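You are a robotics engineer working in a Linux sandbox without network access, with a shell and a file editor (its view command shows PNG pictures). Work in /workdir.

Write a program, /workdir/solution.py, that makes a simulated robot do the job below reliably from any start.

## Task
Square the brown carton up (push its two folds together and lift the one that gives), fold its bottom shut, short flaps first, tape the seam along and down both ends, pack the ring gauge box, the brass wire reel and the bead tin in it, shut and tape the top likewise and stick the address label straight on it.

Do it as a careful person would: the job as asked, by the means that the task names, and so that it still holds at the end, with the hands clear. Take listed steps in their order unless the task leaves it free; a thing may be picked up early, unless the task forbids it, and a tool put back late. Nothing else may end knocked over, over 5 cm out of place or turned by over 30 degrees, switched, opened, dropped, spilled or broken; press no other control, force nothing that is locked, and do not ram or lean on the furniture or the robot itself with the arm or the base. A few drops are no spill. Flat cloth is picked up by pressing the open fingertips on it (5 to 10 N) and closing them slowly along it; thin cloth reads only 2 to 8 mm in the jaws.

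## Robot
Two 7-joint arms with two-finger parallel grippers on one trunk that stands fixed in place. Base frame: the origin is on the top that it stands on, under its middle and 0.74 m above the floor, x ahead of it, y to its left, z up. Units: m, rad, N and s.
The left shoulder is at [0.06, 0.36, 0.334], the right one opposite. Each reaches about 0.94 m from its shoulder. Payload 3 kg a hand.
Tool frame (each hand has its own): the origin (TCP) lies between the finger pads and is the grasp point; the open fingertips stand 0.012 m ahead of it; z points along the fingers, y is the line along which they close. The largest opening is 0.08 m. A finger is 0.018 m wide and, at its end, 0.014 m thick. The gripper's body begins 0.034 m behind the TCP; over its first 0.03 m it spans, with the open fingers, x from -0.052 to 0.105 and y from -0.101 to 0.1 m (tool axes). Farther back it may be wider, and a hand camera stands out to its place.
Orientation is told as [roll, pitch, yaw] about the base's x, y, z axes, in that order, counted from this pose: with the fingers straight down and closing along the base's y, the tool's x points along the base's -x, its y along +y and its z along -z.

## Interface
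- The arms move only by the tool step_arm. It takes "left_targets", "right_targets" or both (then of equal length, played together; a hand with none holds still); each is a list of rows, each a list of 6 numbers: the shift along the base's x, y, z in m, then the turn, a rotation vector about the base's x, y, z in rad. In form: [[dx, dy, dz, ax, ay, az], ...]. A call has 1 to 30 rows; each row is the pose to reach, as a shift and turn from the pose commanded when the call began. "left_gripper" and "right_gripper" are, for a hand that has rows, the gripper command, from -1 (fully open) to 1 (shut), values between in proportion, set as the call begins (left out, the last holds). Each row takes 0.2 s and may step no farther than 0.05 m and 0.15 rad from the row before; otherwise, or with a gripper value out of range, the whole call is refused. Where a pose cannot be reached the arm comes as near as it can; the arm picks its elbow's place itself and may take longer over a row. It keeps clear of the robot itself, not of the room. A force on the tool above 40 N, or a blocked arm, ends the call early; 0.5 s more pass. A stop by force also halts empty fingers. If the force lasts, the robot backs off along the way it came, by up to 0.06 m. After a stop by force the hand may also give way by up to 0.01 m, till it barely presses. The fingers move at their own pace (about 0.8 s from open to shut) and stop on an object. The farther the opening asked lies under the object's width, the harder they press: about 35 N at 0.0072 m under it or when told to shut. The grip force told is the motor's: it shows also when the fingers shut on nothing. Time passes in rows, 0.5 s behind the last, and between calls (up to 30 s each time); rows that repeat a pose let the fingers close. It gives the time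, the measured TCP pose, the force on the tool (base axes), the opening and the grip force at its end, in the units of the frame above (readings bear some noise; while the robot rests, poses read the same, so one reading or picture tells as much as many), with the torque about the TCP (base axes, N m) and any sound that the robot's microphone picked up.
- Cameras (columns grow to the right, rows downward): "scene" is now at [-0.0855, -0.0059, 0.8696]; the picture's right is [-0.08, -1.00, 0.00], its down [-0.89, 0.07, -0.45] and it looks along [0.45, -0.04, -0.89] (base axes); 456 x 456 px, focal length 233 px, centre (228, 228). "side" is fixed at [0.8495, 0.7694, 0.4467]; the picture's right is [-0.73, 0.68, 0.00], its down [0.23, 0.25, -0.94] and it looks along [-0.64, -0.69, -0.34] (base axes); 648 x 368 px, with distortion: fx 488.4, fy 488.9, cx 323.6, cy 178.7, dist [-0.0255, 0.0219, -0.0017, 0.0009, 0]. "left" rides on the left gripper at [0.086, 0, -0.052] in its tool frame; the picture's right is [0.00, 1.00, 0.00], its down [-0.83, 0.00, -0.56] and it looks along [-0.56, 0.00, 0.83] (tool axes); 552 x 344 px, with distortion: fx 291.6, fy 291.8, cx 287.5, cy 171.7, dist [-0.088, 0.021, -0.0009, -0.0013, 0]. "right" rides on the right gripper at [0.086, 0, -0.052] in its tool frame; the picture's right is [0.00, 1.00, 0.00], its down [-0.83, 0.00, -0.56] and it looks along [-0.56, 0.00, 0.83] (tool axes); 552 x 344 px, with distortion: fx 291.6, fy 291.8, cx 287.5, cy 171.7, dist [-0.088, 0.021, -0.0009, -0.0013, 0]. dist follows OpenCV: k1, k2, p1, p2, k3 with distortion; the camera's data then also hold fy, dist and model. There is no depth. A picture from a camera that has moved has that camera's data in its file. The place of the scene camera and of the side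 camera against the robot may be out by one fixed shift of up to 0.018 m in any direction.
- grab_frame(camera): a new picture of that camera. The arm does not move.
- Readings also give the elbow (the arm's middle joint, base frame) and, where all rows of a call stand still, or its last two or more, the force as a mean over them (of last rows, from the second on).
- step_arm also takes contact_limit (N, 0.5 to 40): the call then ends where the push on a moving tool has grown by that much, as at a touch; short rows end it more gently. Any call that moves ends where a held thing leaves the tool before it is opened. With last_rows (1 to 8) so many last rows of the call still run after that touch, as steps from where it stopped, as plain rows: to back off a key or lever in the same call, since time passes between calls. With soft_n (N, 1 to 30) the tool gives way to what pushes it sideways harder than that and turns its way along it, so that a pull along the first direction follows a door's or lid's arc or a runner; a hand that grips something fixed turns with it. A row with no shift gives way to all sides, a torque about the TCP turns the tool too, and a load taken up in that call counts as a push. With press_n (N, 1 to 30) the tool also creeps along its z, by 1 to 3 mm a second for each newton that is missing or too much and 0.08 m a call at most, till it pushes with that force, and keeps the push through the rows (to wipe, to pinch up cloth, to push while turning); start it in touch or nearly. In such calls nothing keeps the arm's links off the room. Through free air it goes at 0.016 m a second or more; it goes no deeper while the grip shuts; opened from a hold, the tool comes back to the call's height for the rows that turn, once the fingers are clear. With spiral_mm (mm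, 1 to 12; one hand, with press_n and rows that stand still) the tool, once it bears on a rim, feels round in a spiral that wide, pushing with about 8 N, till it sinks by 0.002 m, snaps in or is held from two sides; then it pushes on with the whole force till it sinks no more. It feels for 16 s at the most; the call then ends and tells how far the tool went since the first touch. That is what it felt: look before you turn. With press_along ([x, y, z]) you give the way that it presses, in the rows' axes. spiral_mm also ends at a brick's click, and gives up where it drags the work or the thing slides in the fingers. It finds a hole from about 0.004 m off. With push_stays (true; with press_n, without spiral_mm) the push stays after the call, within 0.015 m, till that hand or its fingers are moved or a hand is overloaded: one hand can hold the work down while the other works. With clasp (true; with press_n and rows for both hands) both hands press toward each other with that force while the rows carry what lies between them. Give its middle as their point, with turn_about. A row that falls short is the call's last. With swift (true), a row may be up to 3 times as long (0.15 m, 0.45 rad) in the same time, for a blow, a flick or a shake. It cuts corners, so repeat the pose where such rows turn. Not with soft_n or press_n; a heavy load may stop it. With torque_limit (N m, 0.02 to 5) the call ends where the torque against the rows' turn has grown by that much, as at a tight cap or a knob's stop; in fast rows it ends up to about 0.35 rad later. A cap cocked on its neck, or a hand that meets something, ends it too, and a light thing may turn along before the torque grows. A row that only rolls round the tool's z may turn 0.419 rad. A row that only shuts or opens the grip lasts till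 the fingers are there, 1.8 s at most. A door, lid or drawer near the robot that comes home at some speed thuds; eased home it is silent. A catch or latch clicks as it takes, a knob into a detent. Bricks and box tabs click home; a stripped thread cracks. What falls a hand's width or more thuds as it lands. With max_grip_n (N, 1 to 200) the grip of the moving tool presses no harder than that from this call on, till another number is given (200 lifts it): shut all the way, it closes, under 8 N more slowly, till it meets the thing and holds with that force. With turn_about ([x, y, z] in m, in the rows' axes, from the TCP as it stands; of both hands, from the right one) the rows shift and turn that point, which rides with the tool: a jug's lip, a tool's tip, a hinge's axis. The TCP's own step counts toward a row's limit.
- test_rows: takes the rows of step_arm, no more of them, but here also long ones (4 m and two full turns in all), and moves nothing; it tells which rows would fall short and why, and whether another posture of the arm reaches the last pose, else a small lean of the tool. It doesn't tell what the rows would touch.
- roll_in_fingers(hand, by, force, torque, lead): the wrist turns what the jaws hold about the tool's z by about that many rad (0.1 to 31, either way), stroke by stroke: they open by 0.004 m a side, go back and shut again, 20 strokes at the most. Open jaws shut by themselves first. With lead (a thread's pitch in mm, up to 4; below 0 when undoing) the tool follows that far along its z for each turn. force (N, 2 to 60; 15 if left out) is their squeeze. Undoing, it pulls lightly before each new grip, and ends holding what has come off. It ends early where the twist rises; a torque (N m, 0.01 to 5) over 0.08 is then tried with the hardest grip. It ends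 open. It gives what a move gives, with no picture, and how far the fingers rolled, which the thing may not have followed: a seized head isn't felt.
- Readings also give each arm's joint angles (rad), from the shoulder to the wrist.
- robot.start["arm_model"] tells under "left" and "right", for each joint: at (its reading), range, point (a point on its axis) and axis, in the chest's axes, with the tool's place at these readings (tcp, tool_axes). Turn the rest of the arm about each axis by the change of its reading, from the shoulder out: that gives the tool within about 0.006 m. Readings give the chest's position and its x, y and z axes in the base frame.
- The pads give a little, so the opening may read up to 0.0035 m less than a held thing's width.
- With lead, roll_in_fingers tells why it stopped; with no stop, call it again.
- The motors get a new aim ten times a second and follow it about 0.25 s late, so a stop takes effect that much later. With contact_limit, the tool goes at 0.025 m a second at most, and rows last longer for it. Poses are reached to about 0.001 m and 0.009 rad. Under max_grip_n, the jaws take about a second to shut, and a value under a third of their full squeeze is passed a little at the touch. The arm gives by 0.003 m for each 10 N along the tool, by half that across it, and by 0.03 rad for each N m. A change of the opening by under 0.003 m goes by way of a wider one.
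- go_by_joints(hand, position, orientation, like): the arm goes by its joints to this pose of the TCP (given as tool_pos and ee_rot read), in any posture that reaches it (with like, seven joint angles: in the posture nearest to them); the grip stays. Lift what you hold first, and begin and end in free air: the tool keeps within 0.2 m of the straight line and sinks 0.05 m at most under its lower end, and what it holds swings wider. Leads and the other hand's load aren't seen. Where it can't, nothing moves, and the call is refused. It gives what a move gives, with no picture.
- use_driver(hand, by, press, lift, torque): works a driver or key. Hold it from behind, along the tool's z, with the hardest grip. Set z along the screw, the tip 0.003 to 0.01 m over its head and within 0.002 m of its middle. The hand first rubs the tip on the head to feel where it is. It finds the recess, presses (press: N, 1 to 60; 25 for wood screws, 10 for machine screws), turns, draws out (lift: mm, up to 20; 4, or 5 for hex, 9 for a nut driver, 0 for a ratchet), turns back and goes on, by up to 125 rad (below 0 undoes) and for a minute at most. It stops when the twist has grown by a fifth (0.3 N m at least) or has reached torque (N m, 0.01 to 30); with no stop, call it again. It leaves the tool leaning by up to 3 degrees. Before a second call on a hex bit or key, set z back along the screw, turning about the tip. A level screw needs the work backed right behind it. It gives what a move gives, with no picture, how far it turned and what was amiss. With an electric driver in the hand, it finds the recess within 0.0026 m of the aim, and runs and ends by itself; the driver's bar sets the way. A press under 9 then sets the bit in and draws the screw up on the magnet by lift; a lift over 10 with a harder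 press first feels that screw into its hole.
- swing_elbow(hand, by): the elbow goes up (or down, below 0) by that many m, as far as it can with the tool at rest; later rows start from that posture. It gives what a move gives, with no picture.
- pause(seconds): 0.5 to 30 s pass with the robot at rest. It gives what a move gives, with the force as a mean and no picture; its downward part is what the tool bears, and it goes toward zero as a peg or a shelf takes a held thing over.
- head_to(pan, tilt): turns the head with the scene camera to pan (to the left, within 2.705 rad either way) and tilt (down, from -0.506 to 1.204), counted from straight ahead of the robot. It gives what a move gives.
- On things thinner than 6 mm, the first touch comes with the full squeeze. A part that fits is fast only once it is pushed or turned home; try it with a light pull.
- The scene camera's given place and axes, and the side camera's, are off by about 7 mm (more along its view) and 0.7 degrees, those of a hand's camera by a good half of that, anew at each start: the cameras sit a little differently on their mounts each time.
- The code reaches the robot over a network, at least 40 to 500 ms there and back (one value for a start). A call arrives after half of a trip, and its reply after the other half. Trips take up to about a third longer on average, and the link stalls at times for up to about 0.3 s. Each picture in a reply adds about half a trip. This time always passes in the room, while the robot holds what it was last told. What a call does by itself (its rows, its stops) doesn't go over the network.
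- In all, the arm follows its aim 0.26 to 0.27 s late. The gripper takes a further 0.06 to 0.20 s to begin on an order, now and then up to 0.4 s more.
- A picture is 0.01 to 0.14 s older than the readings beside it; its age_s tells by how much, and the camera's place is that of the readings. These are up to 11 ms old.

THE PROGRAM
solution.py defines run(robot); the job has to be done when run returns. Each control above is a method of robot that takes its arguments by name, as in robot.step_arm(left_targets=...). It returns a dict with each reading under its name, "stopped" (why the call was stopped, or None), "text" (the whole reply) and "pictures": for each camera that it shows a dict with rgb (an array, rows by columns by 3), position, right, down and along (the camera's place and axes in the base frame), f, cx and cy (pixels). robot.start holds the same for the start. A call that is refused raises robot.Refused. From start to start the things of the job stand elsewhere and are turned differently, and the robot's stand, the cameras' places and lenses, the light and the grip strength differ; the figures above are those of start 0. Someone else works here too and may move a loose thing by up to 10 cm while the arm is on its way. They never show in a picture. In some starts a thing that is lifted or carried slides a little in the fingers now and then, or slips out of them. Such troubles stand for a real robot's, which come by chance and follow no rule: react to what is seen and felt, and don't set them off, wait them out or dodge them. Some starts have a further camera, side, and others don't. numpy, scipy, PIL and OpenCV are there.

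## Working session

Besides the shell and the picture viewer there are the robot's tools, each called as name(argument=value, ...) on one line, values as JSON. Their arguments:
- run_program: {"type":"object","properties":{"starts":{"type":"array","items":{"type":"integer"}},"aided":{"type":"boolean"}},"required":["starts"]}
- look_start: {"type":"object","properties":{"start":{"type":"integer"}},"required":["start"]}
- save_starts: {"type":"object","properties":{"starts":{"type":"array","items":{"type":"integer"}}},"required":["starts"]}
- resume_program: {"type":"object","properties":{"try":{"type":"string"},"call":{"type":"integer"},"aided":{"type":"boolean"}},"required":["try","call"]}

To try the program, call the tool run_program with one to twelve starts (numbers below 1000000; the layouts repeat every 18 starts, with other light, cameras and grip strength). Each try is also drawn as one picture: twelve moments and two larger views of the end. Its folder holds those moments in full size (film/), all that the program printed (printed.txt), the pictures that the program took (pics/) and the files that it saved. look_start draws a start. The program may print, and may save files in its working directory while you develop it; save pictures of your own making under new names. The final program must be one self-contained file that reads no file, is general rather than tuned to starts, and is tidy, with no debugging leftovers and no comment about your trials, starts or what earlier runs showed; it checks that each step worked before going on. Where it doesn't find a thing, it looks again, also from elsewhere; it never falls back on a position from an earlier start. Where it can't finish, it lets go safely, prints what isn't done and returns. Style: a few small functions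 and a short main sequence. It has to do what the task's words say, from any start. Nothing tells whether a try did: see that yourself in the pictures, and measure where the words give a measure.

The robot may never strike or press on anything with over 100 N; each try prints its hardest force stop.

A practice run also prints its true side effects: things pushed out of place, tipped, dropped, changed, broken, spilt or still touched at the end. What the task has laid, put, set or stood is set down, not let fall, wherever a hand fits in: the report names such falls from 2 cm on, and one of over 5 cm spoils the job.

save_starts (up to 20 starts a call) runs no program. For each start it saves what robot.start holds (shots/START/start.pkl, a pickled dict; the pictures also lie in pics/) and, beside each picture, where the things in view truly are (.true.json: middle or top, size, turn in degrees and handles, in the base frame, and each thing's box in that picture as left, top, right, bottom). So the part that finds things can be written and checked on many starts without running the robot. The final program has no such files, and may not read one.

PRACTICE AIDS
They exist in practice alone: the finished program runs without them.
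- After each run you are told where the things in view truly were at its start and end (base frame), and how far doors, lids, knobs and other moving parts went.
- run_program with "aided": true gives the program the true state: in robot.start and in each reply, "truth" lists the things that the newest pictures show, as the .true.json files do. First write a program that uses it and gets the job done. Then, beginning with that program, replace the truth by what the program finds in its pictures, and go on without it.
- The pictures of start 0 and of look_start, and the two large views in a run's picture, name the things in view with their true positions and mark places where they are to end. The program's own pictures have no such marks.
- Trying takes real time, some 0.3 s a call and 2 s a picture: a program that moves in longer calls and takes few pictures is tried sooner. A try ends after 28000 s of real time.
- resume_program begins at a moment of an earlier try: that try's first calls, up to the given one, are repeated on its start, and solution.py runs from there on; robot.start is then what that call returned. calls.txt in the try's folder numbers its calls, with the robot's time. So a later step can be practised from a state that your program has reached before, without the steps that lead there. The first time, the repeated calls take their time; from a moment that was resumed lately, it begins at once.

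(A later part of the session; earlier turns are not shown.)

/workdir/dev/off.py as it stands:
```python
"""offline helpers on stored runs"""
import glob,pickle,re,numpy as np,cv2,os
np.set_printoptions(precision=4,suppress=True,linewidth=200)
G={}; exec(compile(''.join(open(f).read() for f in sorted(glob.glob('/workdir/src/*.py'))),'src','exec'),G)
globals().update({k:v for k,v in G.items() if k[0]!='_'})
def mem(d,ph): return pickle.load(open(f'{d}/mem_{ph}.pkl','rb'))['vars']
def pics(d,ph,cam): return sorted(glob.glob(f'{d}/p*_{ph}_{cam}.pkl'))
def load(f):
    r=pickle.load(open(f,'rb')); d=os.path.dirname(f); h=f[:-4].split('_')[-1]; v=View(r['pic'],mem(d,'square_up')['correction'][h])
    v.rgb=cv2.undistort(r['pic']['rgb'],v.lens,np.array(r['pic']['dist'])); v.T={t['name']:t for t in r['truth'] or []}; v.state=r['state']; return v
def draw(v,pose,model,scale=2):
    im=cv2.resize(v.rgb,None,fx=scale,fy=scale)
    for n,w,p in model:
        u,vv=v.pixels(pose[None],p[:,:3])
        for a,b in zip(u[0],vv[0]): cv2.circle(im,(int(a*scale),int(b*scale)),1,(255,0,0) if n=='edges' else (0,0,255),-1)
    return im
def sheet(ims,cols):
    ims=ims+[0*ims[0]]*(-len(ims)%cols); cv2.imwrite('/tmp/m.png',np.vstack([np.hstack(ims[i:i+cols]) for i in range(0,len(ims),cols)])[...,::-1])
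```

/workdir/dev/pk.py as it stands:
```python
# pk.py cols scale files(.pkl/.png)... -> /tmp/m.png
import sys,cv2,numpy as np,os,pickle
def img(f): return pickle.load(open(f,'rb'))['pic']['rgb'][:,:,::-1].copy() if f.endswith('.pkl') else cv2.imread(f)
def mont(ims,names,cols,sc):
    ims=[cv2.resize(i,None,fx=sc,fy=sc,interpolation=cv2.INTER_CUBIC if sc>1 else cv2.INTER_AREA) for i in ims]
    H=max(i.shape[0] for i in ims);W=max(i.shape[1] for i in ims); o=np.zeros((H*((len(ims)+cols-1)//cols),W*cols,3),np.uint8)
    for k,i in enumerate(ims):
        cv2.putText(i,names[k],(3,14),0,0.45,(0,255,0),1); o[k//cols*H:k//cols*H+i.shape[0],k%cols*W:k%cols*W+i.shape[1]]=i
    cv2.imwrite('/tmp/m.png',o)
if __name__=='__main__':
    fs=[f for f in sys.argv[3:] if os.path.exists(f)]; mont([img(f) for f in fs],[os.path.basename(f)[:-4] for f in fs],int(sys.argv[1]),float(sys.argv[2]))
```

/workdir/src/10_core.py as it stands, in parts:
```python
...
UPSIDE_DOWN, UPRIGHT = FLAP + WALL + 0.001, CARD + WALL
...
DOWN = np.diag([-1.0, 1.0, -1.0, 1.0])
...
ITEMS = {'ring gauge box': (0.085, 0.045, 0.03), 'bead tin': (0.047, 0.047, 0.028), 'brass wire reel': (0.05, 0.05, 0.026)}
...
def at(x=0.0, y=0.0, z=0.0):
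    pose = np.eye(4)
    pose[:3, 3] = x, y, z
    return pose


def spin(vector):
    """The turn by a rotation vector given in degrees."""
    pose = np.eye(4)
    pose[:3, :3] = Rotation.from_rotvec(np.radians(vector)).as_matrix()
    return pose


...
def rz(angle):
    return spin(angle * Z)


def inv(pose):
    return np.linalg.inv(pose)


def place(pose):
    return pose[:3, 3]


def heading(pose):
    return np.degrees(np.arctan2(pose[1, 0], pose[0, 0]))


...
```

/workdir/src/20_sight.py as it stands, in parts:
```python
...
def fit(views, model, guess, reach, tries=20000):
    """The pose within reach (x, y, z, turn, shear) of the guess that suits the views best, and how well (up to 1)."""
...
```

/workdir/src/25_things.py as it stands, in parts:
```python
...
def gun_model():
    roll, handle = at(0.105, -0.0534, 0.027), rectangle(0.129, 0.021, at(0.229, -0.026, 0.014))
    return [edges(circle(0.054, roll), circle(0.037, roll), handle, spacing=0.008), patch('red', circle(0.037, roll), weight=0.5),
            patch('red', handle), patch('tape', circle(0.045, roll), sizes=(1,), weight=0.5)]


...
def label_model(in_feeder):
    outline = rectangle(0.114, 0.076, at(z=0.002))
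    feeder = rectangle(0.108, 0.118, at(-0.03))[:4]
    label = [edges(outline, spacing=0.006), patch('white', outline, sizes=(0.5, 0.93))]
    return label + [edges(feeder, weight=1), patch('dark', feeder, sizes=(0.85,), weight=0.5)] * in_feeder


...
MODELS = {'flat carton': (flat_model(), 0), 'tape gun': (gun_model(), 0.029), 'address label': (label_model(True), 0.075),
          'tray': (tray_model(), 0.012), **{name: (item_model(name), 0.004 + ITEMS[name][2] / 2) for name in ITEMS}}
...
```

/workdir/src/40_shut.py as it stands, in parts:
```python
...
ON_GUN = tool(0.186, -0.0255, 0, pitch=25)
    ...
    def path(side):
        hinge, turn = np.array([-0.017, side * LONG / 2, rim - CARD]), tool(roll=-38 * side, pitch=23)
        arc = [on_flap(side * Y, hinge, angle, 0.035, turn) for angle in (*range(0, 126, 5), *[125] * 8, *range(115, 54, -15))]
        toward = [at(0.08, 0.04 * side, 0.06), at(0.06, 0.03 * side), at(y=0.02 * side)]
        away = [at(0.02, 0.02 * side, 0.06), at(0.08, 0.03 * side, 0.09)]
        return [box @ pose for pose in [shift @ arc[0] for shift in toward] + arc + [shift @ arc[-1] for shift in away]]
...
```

View /tmp/m.png

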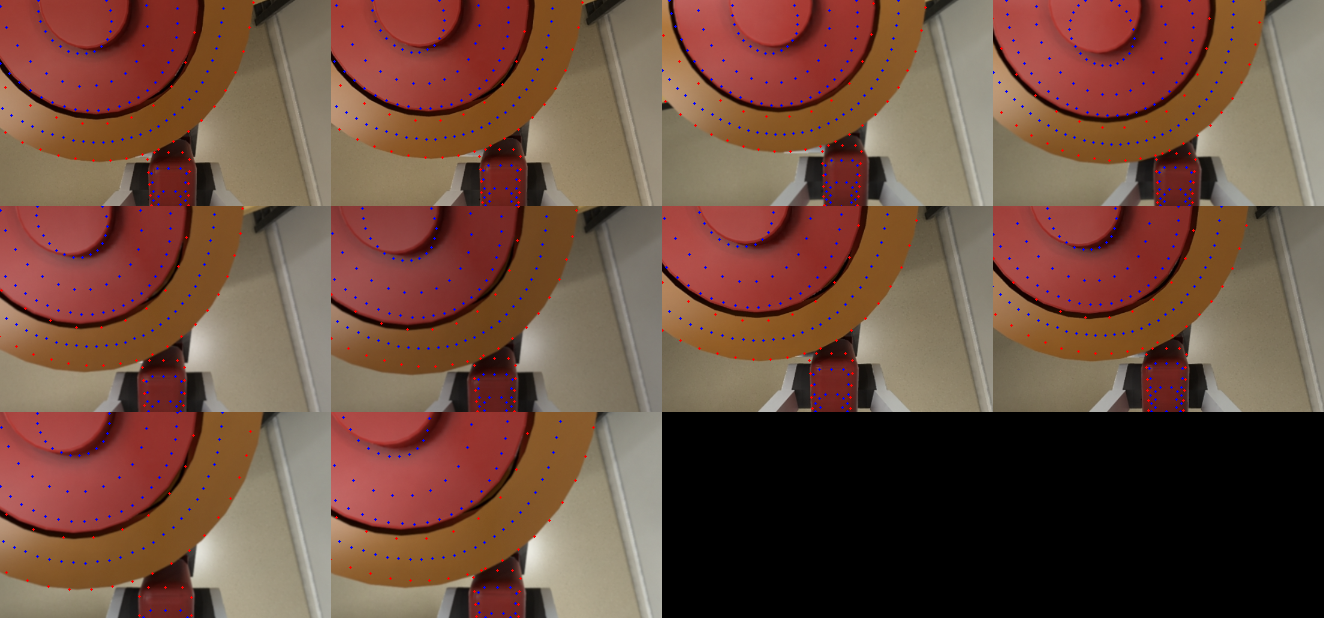

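```bash
cd /workdir; cat > /tmp/e2.py <<'E'
import sys; sys.path.insert(0,'/workdir/dev')
from off import *
def P(st,h): return at(*st[h+'_tool_pos'])@spin(np.degrees(Rotation.from_euler('xyz',st[h+'_ee_rot']).as_rotvec()))@DOWN
ims=[]
for d in sorted(glob.glob('/workdir/runs/044_*')):
  for ph in ('shut_bottom','shut_top'):
    for f in pics(d,ph,'left'):
        v=load(f); st=v.state; t=P(st,'left')
        if st['left_opening']>0.07 and t[2,3]<0.1:
            g=t@at(z=0.06)@inv(ON_GUN); q,s=fit([v],gun_model(),g,(0.06,0.06,0,30,0),6000); e=inv(g)@q
            print(d[-7:],ph,'hover',place(e@ON_GUN)-place(ON_GUN),round(heading(e),1),round(s,2))
  if not os.path.exists(d+'/mem_shut_top.pkl'): continue
  box=mem(d,'shut_top')['box']; k=0
  for f in pics(d,'pack','right'):
        v=load(f); st=v.state; t=P(st,'right')
        if abs(t[2,3]-0.24)<0.003 and abs(t[1,3]-0.13)<0.03:
            for j,n in enumerate(ITEMS):
                g=box@at(0,0,[0.021,0.05,0.049][j]); q,s=fit([v],MODELS[n][0],g,(0.06,0.09,0,180*(j==0),0),4000)
                print(d[-7:],k,n,'IN ' if j<=k else 'out',place(inv(box)@q),round(s,2), n in v.T and place(inv(box)@at(*v.T[n]['centre'])))
            k+=1
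  fs=pics(d,'stick_label','right'); 
  if fs:
    v=load(fs[-1]); box=mem(d,'stick_label')['box']; goal=box@at(-0.033,-0.02,UPRIGHT)@rz(-90)
    q,s=fit([v],label_model(False),goal,(0.04,0.04,0,25,0),4000); e=inv(goal)@q; print(d[-7:],'label',place(e),round(heading(e),1),round(s,2)); ims.append(draw(v,q,label_model(False),0.8))
    v=load(pics(d,'stick_label','left')[0]); t=P(v.state,'right'); L=v.T.get('address label'); print('   hang',L and (place(inv(t)@at(*L['centre'])),L['yaw'],L['tilt']))
    ims.append(cv2.resize(v.rgb,None,fx=.8,fy=.8))
sheet(ims,4)
E
python /tmp/e2.py
```

```text
start56 shut_bottom hover [ 0.0006 -0.0005  0.    ] -0.3 0.46
start56 shut_top hover [ 0.0004 -0.0008 -0.    ] -0.4 0.46
start56 0 ring gauge box IN  [ 0.0139 -0.0026  0.021 ] 0.92 [ 0.0134 -0.0043  0.019 ]
start56 0 bead tin out [ 0.0028 -0.0446  0.05  ] 0.2 [ 0.0035 -0.4223  0.018 ]
start56 0 brass wire reel out [-0.0039 -0.0453  0.049 ] 0.15 [-0.0342 -0.3454  0.017 ]
start56 1 ring gauge box IN  [ 0.0147 -0.0031  0.021 ] 0.62 [ 0.0134 -0.0043  0.019 ]
start56 1 bead tin IN  [ 0.0409 -0.0033  0.05  ] 0.95 [ 0.0389 -0.004   0.048 ]
start56 1 brass wire reel out [ 0.0418 -0.0047  0.049 ] 0.27 [-0.0342 -0.3454  0.017 ]
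start56 2 ring gauge box IN  [ 0.0353 -0.0032  0.021 ] 0.25 [ 0.0134 -0.0043  0.019 ]
start56 2 bead tin IN  [ 0.0396 -0.0037  0.05  ] 0.98 [ 0.0389 -0.004   0.048 ]
start56 2 brass wire reel IN  [-0.0167 -0.0025  0.049 ] 0.9 [-0.0174 -0.0036  0.047 ]
start56 label [-0.0052  0.0016  0.    ] -1.6 1.02
   hang (array([-0.0347, -0.0098,  0.0479]), -10.0, 51)
start60 shut_bottom hover [-0.0017 -0.0018 -0.    ] -0.2 0.45
start60 shut_top hover [-0.0001  0.0009 -0.    ] -0.4 0.44
start60 0 ring gauge box IN  [ 0.0185 -0.0032  0.021 ] 0.92 [ 0.0174 -0.0041  0.019 ]
start60 0 bead tin out [ 0.0422 -0.0038  0.05  ] 0.18 [-0.0567 -0.374   0.018 ]
start60 0 brass wire reel out [0.0086 0.0015 0.049 ] 0.15 [-0.034  -0.2916  0.017 ]
start60 1 ring gauge box IN  [ 0.0183 -0.0032  0.021 ] 0.57 [ 0.0174 -0.0041  0.019 ]
start60 1 bead tin IN  [ 0.0404 -0.0044  0.05  ] 0.95 [ 0.039  -0.0047  0.048 ]
start60 1 brass wire reel out [-0.0595  0.09    0.049 ] 0.24 [-0.034  -0.2916  0.017 ]
start60 2 ring gauge box IN  [ 0.0065 -0.0035  0.021 ] 0.27 [ 0.0174 -0.0041  0.019 ]
start60 2 bead tin IN  [ 0.0398 -0.0046  0.05  ] 0.96 [ 0.039  -0.0047  0.048 ]
start60 2 brass wire reel IN  [-0.0117 -0.0041  0.049 ] 0.92 [-0.0132 -0.0043  0.047 ]
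start60 label [-0.0068  0.0022  0.    ] -0.8 0.98
   hang (array([-0.0362, -0.0082,  0.0471]), -11.0, 51)
start63 shut_bottom hover [-0.0011  0.0009  0.    ] -0.3 0.43
start63 shut_top hover [-0.001   0.0009 -0.    ] -0.5 0.43
start63 0 ring gauge box IN  [ 0.0224 -0.0039  0.021 ] 0.78 [ 0.0211 -0.0046  0.019 ]
start63 0 bead tin out [ 0.0002 -0.0467  0.05  ] 0.18 [ 0.0559 -0.2211  0.018 ]
start63 0 brass wire reel out [0.0146 0.0011 0.049 ] 0.2 [ 0.0669 -0.3067  0.017 ]
start63 1 ring gauge box IN  [ 0.0226 -0.0038  0.021 ] 0.59 [ 0.0211 -0.0046  0.019 ]
start63 1 bead tin IN  [ 0.0475 -0.0032  0.05  ] 0.91 [ 0.0464 -0.0033  0.048 ]
start63 1 brass wire reel out [-0.06    0.0888  0.049 ] 0.22 [ 0.0669 -0.3067  0.017 ]
start63 2 ring gauge box IN  [ 0.0246 -0.0036  0.021 ] 0.23 [ 0.0211 -0.0046  0.019 ]
start63 2 bead tin IN  [ 0.0474 -0.0034  0.05  ] 0.93 [ 0.0464 -0.0033  0.048 ]
start63 2 brass wire reel IN  [-0.0052 -0.003   0.049 ] 0.93 [-0.0058 -0.0032  0.047 ]
start63 label [0.0008 0.0012 0.    ] -1.3 1.02
   hang (array([-0.0309, -0.0081,  0.0427]), -10.0, 51)
start65 shut_bottom hover [-0.0013 -0.0008 -0.    ] -0.3 0.44
start65 shut_top hover [-0.0007 -0.     -0.    ] -0.0 0.44
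start65 0 ring gauge box IN  [ 0.011  -0.0048  0.021 ] 0.85 [ 0.0108 -0.0036  0.019 ]
start65 0 bead tin out [ 0.0033 -0.0051  0.05  ] 0.18 [-0.0198 -0.2569  0.018 ]
start65 0 brass wire reel out [0.0319 0.0003 0.049 ] 0.25 [ 0.061  -0.2873  0.017 ]
start65 1 ring gauge box IN  [ 0.0105 -0.0044  0.021 ] 0.61 [ 0.0108 -0.0036  0.019 ]
start65 1 bead tin IN  [ 0.0457 -0.0041  0.05  ] 0.94 [ 0.0455 -0.0036  0.048 ]
start65 1 brass wire reel out [0.0069 0.0001 0.049 ] 0.23 [ 0.061  -0.2873  0.017 ]
start65 2 ring gauge box IN  [ 0.0088 -0.006   0.021 ] 0.25 [ 0.0108 -0.0036  0.019 ]
start65 2 bead tin IN  [ 0.0448 -0.0043  0.05  ] 0.94 [ 0.0455 -0.0036  0.048 ]
start65 2 brass wire reel IN  [-0.0091 -0.0046  0.049 ] 0.94 [-0.0086 -0.0035  0.047 ]
start65 label [-0.0016  0.0002  0.    ] -1.0 0.99
   hang (array([-0.0314, -0.0093,  0.0459]), -10.0, 52)
start70 shut_bottom hover [-0.0015 -0.0029 -0.    ] -0.3 0.39
start70 shut_top hover [-0.0015 -0.0014  0.    ] -0.1 0.39
start70 0 ring gauge box IN  [ 0.022  -0.0025  0.021 ] 0.78 [ 0.0207 -0.0036  0.019 ]
start70 0 bead tin out [ 0.0136 -0.0024  0.05  ] 0.18 [-0.0161 -0.2871  0.018 ]
start70 0 brass wire reel out [0.012  0.0022 0.049 ] 0.18 [-0.0084 -0.2017  0.017 ]
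start70 1 ring gauge box IN  [ 0.0225 -0.0021  0.021 ] 0.58 [ 0.0207 -0.0036  0.019 ]
start70 1 bead tin IN  [ 0.0452 -0.0025  0.05  ] 0.93 [ 0.0432 -0.0039  0.048 ]
start70 1 brass wire reel out [ 0.0462 -0.0024  0.049 ] 0.25 [-0.0084 -0.2017  0.017 ]
start70 2 ring gauge box IN  [ 0.0125 -0.0035  0.021 ] 0.25 [ 0.0207 -0.0036  0.019 ]
start70 2 bead tin IN  [ 0.0447 -0.0026  0.05  ] 0.95 [ 0.0432 -0.0039  0.048 ]
start70 2 brass wire reel IN  [-0.0066 -0.0018  0.049 ] 0.95 [-0.0079 -0.0034  0.047 ]
start70 label [ 0.0022 -0.      0.    ] -0.9 1.01
   hang (array([-0.0305, -0.0084,  0.0403]), -10.0, 51)
start73 shut_bottom hover [ 0.0003 -0.0008  0.    ] -0.3 0.41
```

View /tmp/m.png

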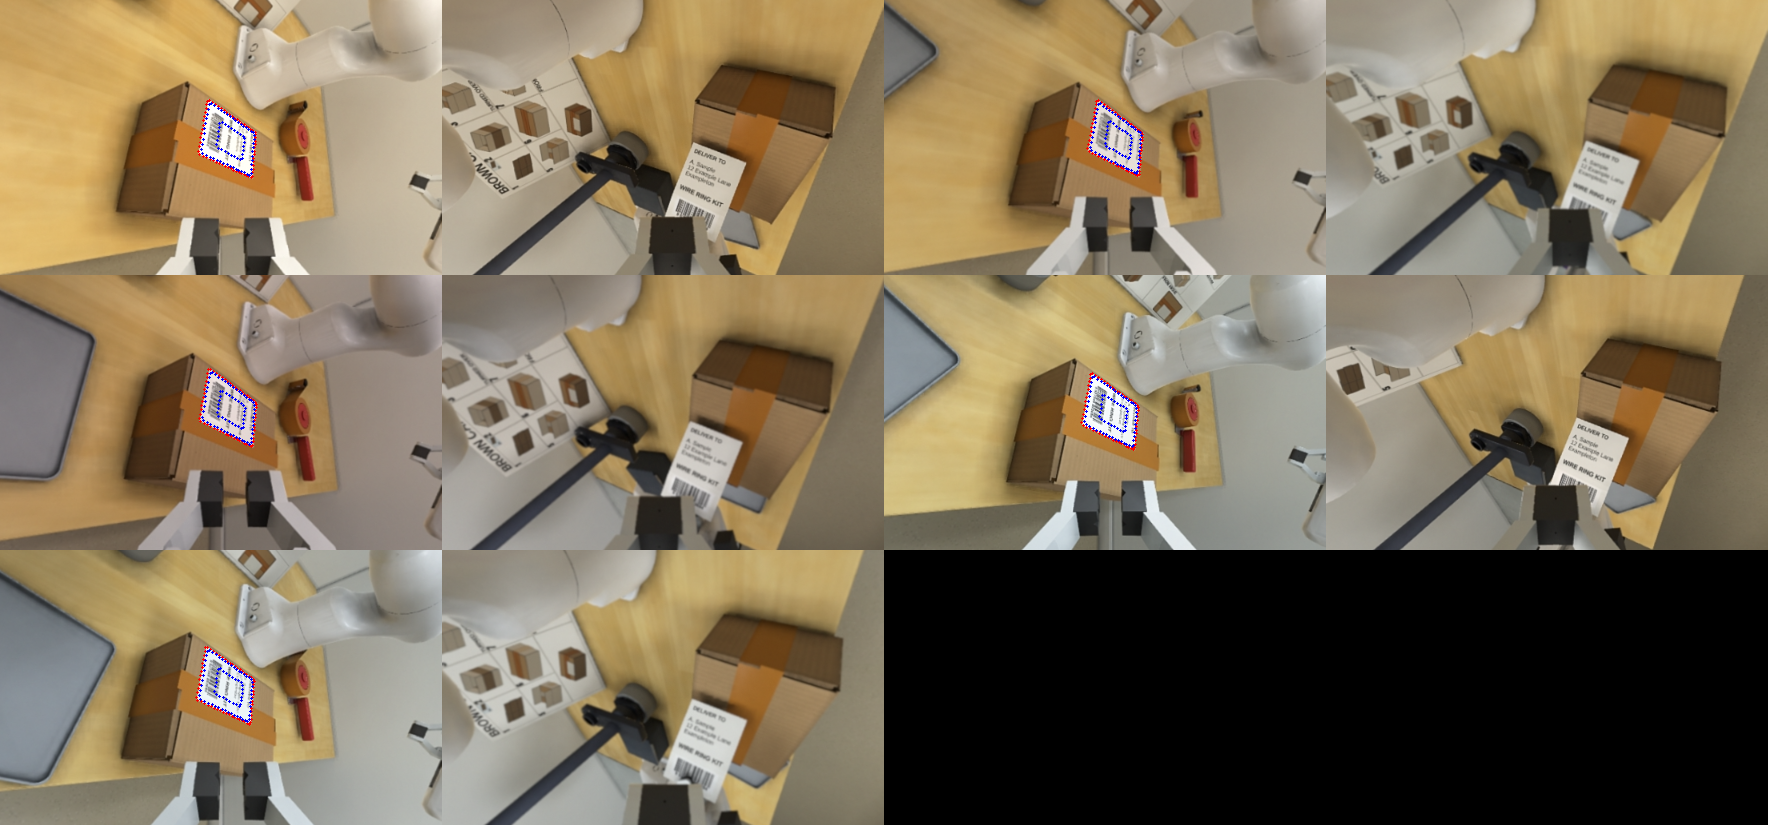

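```bash
cd /workdir; ls shots | tr '\n' ' '; ls shots/3 shots/3/pics; python - <<'E'
import json,glob
for s in (3,4,5,0):
    T={}
    for f in glob.glob(f'/workdir/shots/{s}/pics/*.true.json'):
        j=json.load(open(f)); j=j if isinstance(j,list) else j.get('things',j)
        for t in j: T[t['name']]=t
    print('==',s)
    for n,t in T.items():
        if 'flap' in n or 'wall' in n: continue
        print(n,{k:v for k,v in t.items() if k not in('name','box')})
E
python dev/pk.py 3 1.0 shots/3/pics/*scene.png shots/4/pics/*scene.png shots/5/pics/*scene.png shots/3/pics/*side.png shots/4/pics/*side.png shots/5/pics/*side.png
```

```text
0 1 10 11 12 13 14 15 16 17 2 3 4 5 6 7 8 9 shots/3:
pics
start.pkl

shots/3/pics:
000_left.json
000_left.png
000_left.true.json
000_right.json
000_right.png
000_right.true.json
000_scene.json
000_scene.png
000_scene.true.json
000_side.json
000_side.png
000_side.true.json
== 3
ring gauge box {'centre': [0.057, 0.128, 0.019], 'size': [0.085, 0.045, 0.03], 'yaw': 179.0, 'tilt': 0, 'foot_top_z': [0.004, 0.034]}
brown carton inside {'top': [0.051, -0.185, 0.079], 'size': [0.198, 0.138], 'yaw': -90.0}
brass wire reel {'centre': [0.101, 0.212, 0.017], 'size': [0.05, 0.05, 0.026], 'yaw': 179.0, 'tilt': 0, 'foot_top_z': [0.004, 0.03]}
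bead tin {'centre': [0.015, 0.214, 0.018], 'size': [0.047, 0.047, 0.028], 'yaw': 179.0, 'tilt': 0, 'foot_top_z': [0.004, 0.032]}
address label {'centre': [0.27, 0.08, 0.075], 'size': [0.076, 0.114, 0.0], 'yaw': -90.0, 'tilt': 0, 'foot_top_z': [0.075, 0.076]}
carton leaflet {'centre': [0.516, -0.26, 0.133], 'size': [0.42, 0.193, 0.265], 'yaw': -90.0, 'tilt': 0, 'foot_top_z': [0.0, 0.265]}
label feeder {'centre': [0.296, 0.08, 0.038], 'size': [0.12, 0.118, 0.075], 'yaw': -90.0, 'tilt': 0, 'foot_top_z': [0.0, 0.075]}
== 4
brown carton {'centre': [0.083, -0.171, 0.002], 'size': [0.21, 0.101, 0.004], 'yaw': -103.0, 'tilt': 0, 'foot_top_z': [0.0, 0.004]}
ring gauge box {'centre': [0.086, 0.197, 0.019], 'size': [0.085, 0.045, 0.03], 'yaw': 1.0, 'tilt': 0, 'foot_top_z': [0.004, 0.034]}
brown carton inside {'top': [0.04, -0.161, 0.079], 'size': [0.198, 0.138], 'yaw': -103.0}
brass wire reel {'centre': [0.046, 0.11, 0.017], 'size': [0.05, 0.05, 0.026], 'yaw': 1.0, 'tilt': 0, 'foot_top_z': [0.004, 0.03]}
bead tin {'centre': [0.132, 0.113, 0.018], 'size': [0.047, 0.047, 0.028], 'yaw': 1.0, 'tilt': 0, 'foot_top_z': [0.004, 0.032]}
address label {'centre': [0.25, 0.057, 0.075], 'size': [0.076, 0.114, 0.0], 'yaw': -105.0, 'tilt': 0, 'foot_top_z': [0.075, 0.076]}
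carton leaflet {'centre': [0.513, -0.234, 0.133], 'size': [0.42, 0.193, 0.265], 'yaw': -82.0, 'tilt': 0, 'foot_top_z': [0.0, 0.265]}
label feeder {'centre': [0.275, 0.05, 0.038], 'size': [0.12, 0.118, 0.075], 'yaw': -105.0, 'tilt': 0, 'foot_top_z': [0.0, 0.075]}
red tape gun {'centre': [0.145, -0.546, 0.029], 'size': [0.307, 0.125, 0.058], 'yaw': -3.0, 'tilt': 0, 'foot_top_z': [0.0, 0.058], 'handles': [[0.051, -0.558, 0.029]]}
== 5
brown carton {'centre': [0.06, 0.162, 0.002], 'size': [0.21, 0.101, 0.004], 'yaw': 151.0, 'tilt': 0, 'foot_top_z': [0.0, 0.004]}
ring gauge box {'centre': [0.315, 0.031, 0.019], 'size': [0.085, 0.045, 0.03], 'yaw': 31.0, 'tilt': 0, 'foot_top_z': [0.004, 0.034]}
brown carton inside {'top': [0.081, 0.201, 0.079], 'size': [0.198, 0.138], 'yaw': 151.0}
brass wire reel {'centre': [0.322, -0.064, 0.017], 'size': [0.05, 0.05, 0.026], 'yaw': 31.0, 'tilt': 0, 'foot_top_z': [0.004, 0.03]}
bead tin {'centre': [0.396, -0.02, 0.018], 'size': [0.047, 0.047, 0.028], 'yaw': 31.0, 'tilt': 0, 'foot_top_z': [0.004, 0.032]}
address label {'centre': [0.16, -0.09, 0.075], 'size': [0.076, 0.114, 0.0], 'yaw': 104.0, 'tilt': 0, 'foot_top_z': [0.075, 0.076]}
picking tray {'centre': [0.338, -0.008, 0.006], 'size': [0.18, 0.18, 0.012], 'yaw': 31.0, 'tilt': 0, 'foot_top_z': [0.0, 0.012]}
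== 0
ring gauge box {'centre': [0.359, -0.137, 0.019], 'size': [0.085, 0.045, 0.03], 'yaw': -79.0, 'tilt': 0, 'foot_top_z': [0.004, 0.034]}
brown carton inside {'top': [0.299, 0.135, 0.079], 'size': [0.198, 0.138], 'yaw': 90.0}
brass wire reel {'centre': [0.268, -0.113, 0.017], 'size': [0.05, 0.05, 0.026], 'yaw': -79.0, 'tilt': 0, 'foot_top_z': [0.004, 0.03]}
bead tin {'centre': [0.284, -0.197, 0.018], 'size': [0.047, 0.047, 0.028], 'yaw': -79.0, 'tilt': 0, 'foot_top_z': [0.004, 0.032]}
address label {'centre': [0.08, -0.13, 0.075], 'size': [0.076, 0.114, 0.0], 'yaw': 90.0, 'tilt': 0, 'foot_top_z': [0.075, 0.076]}
```

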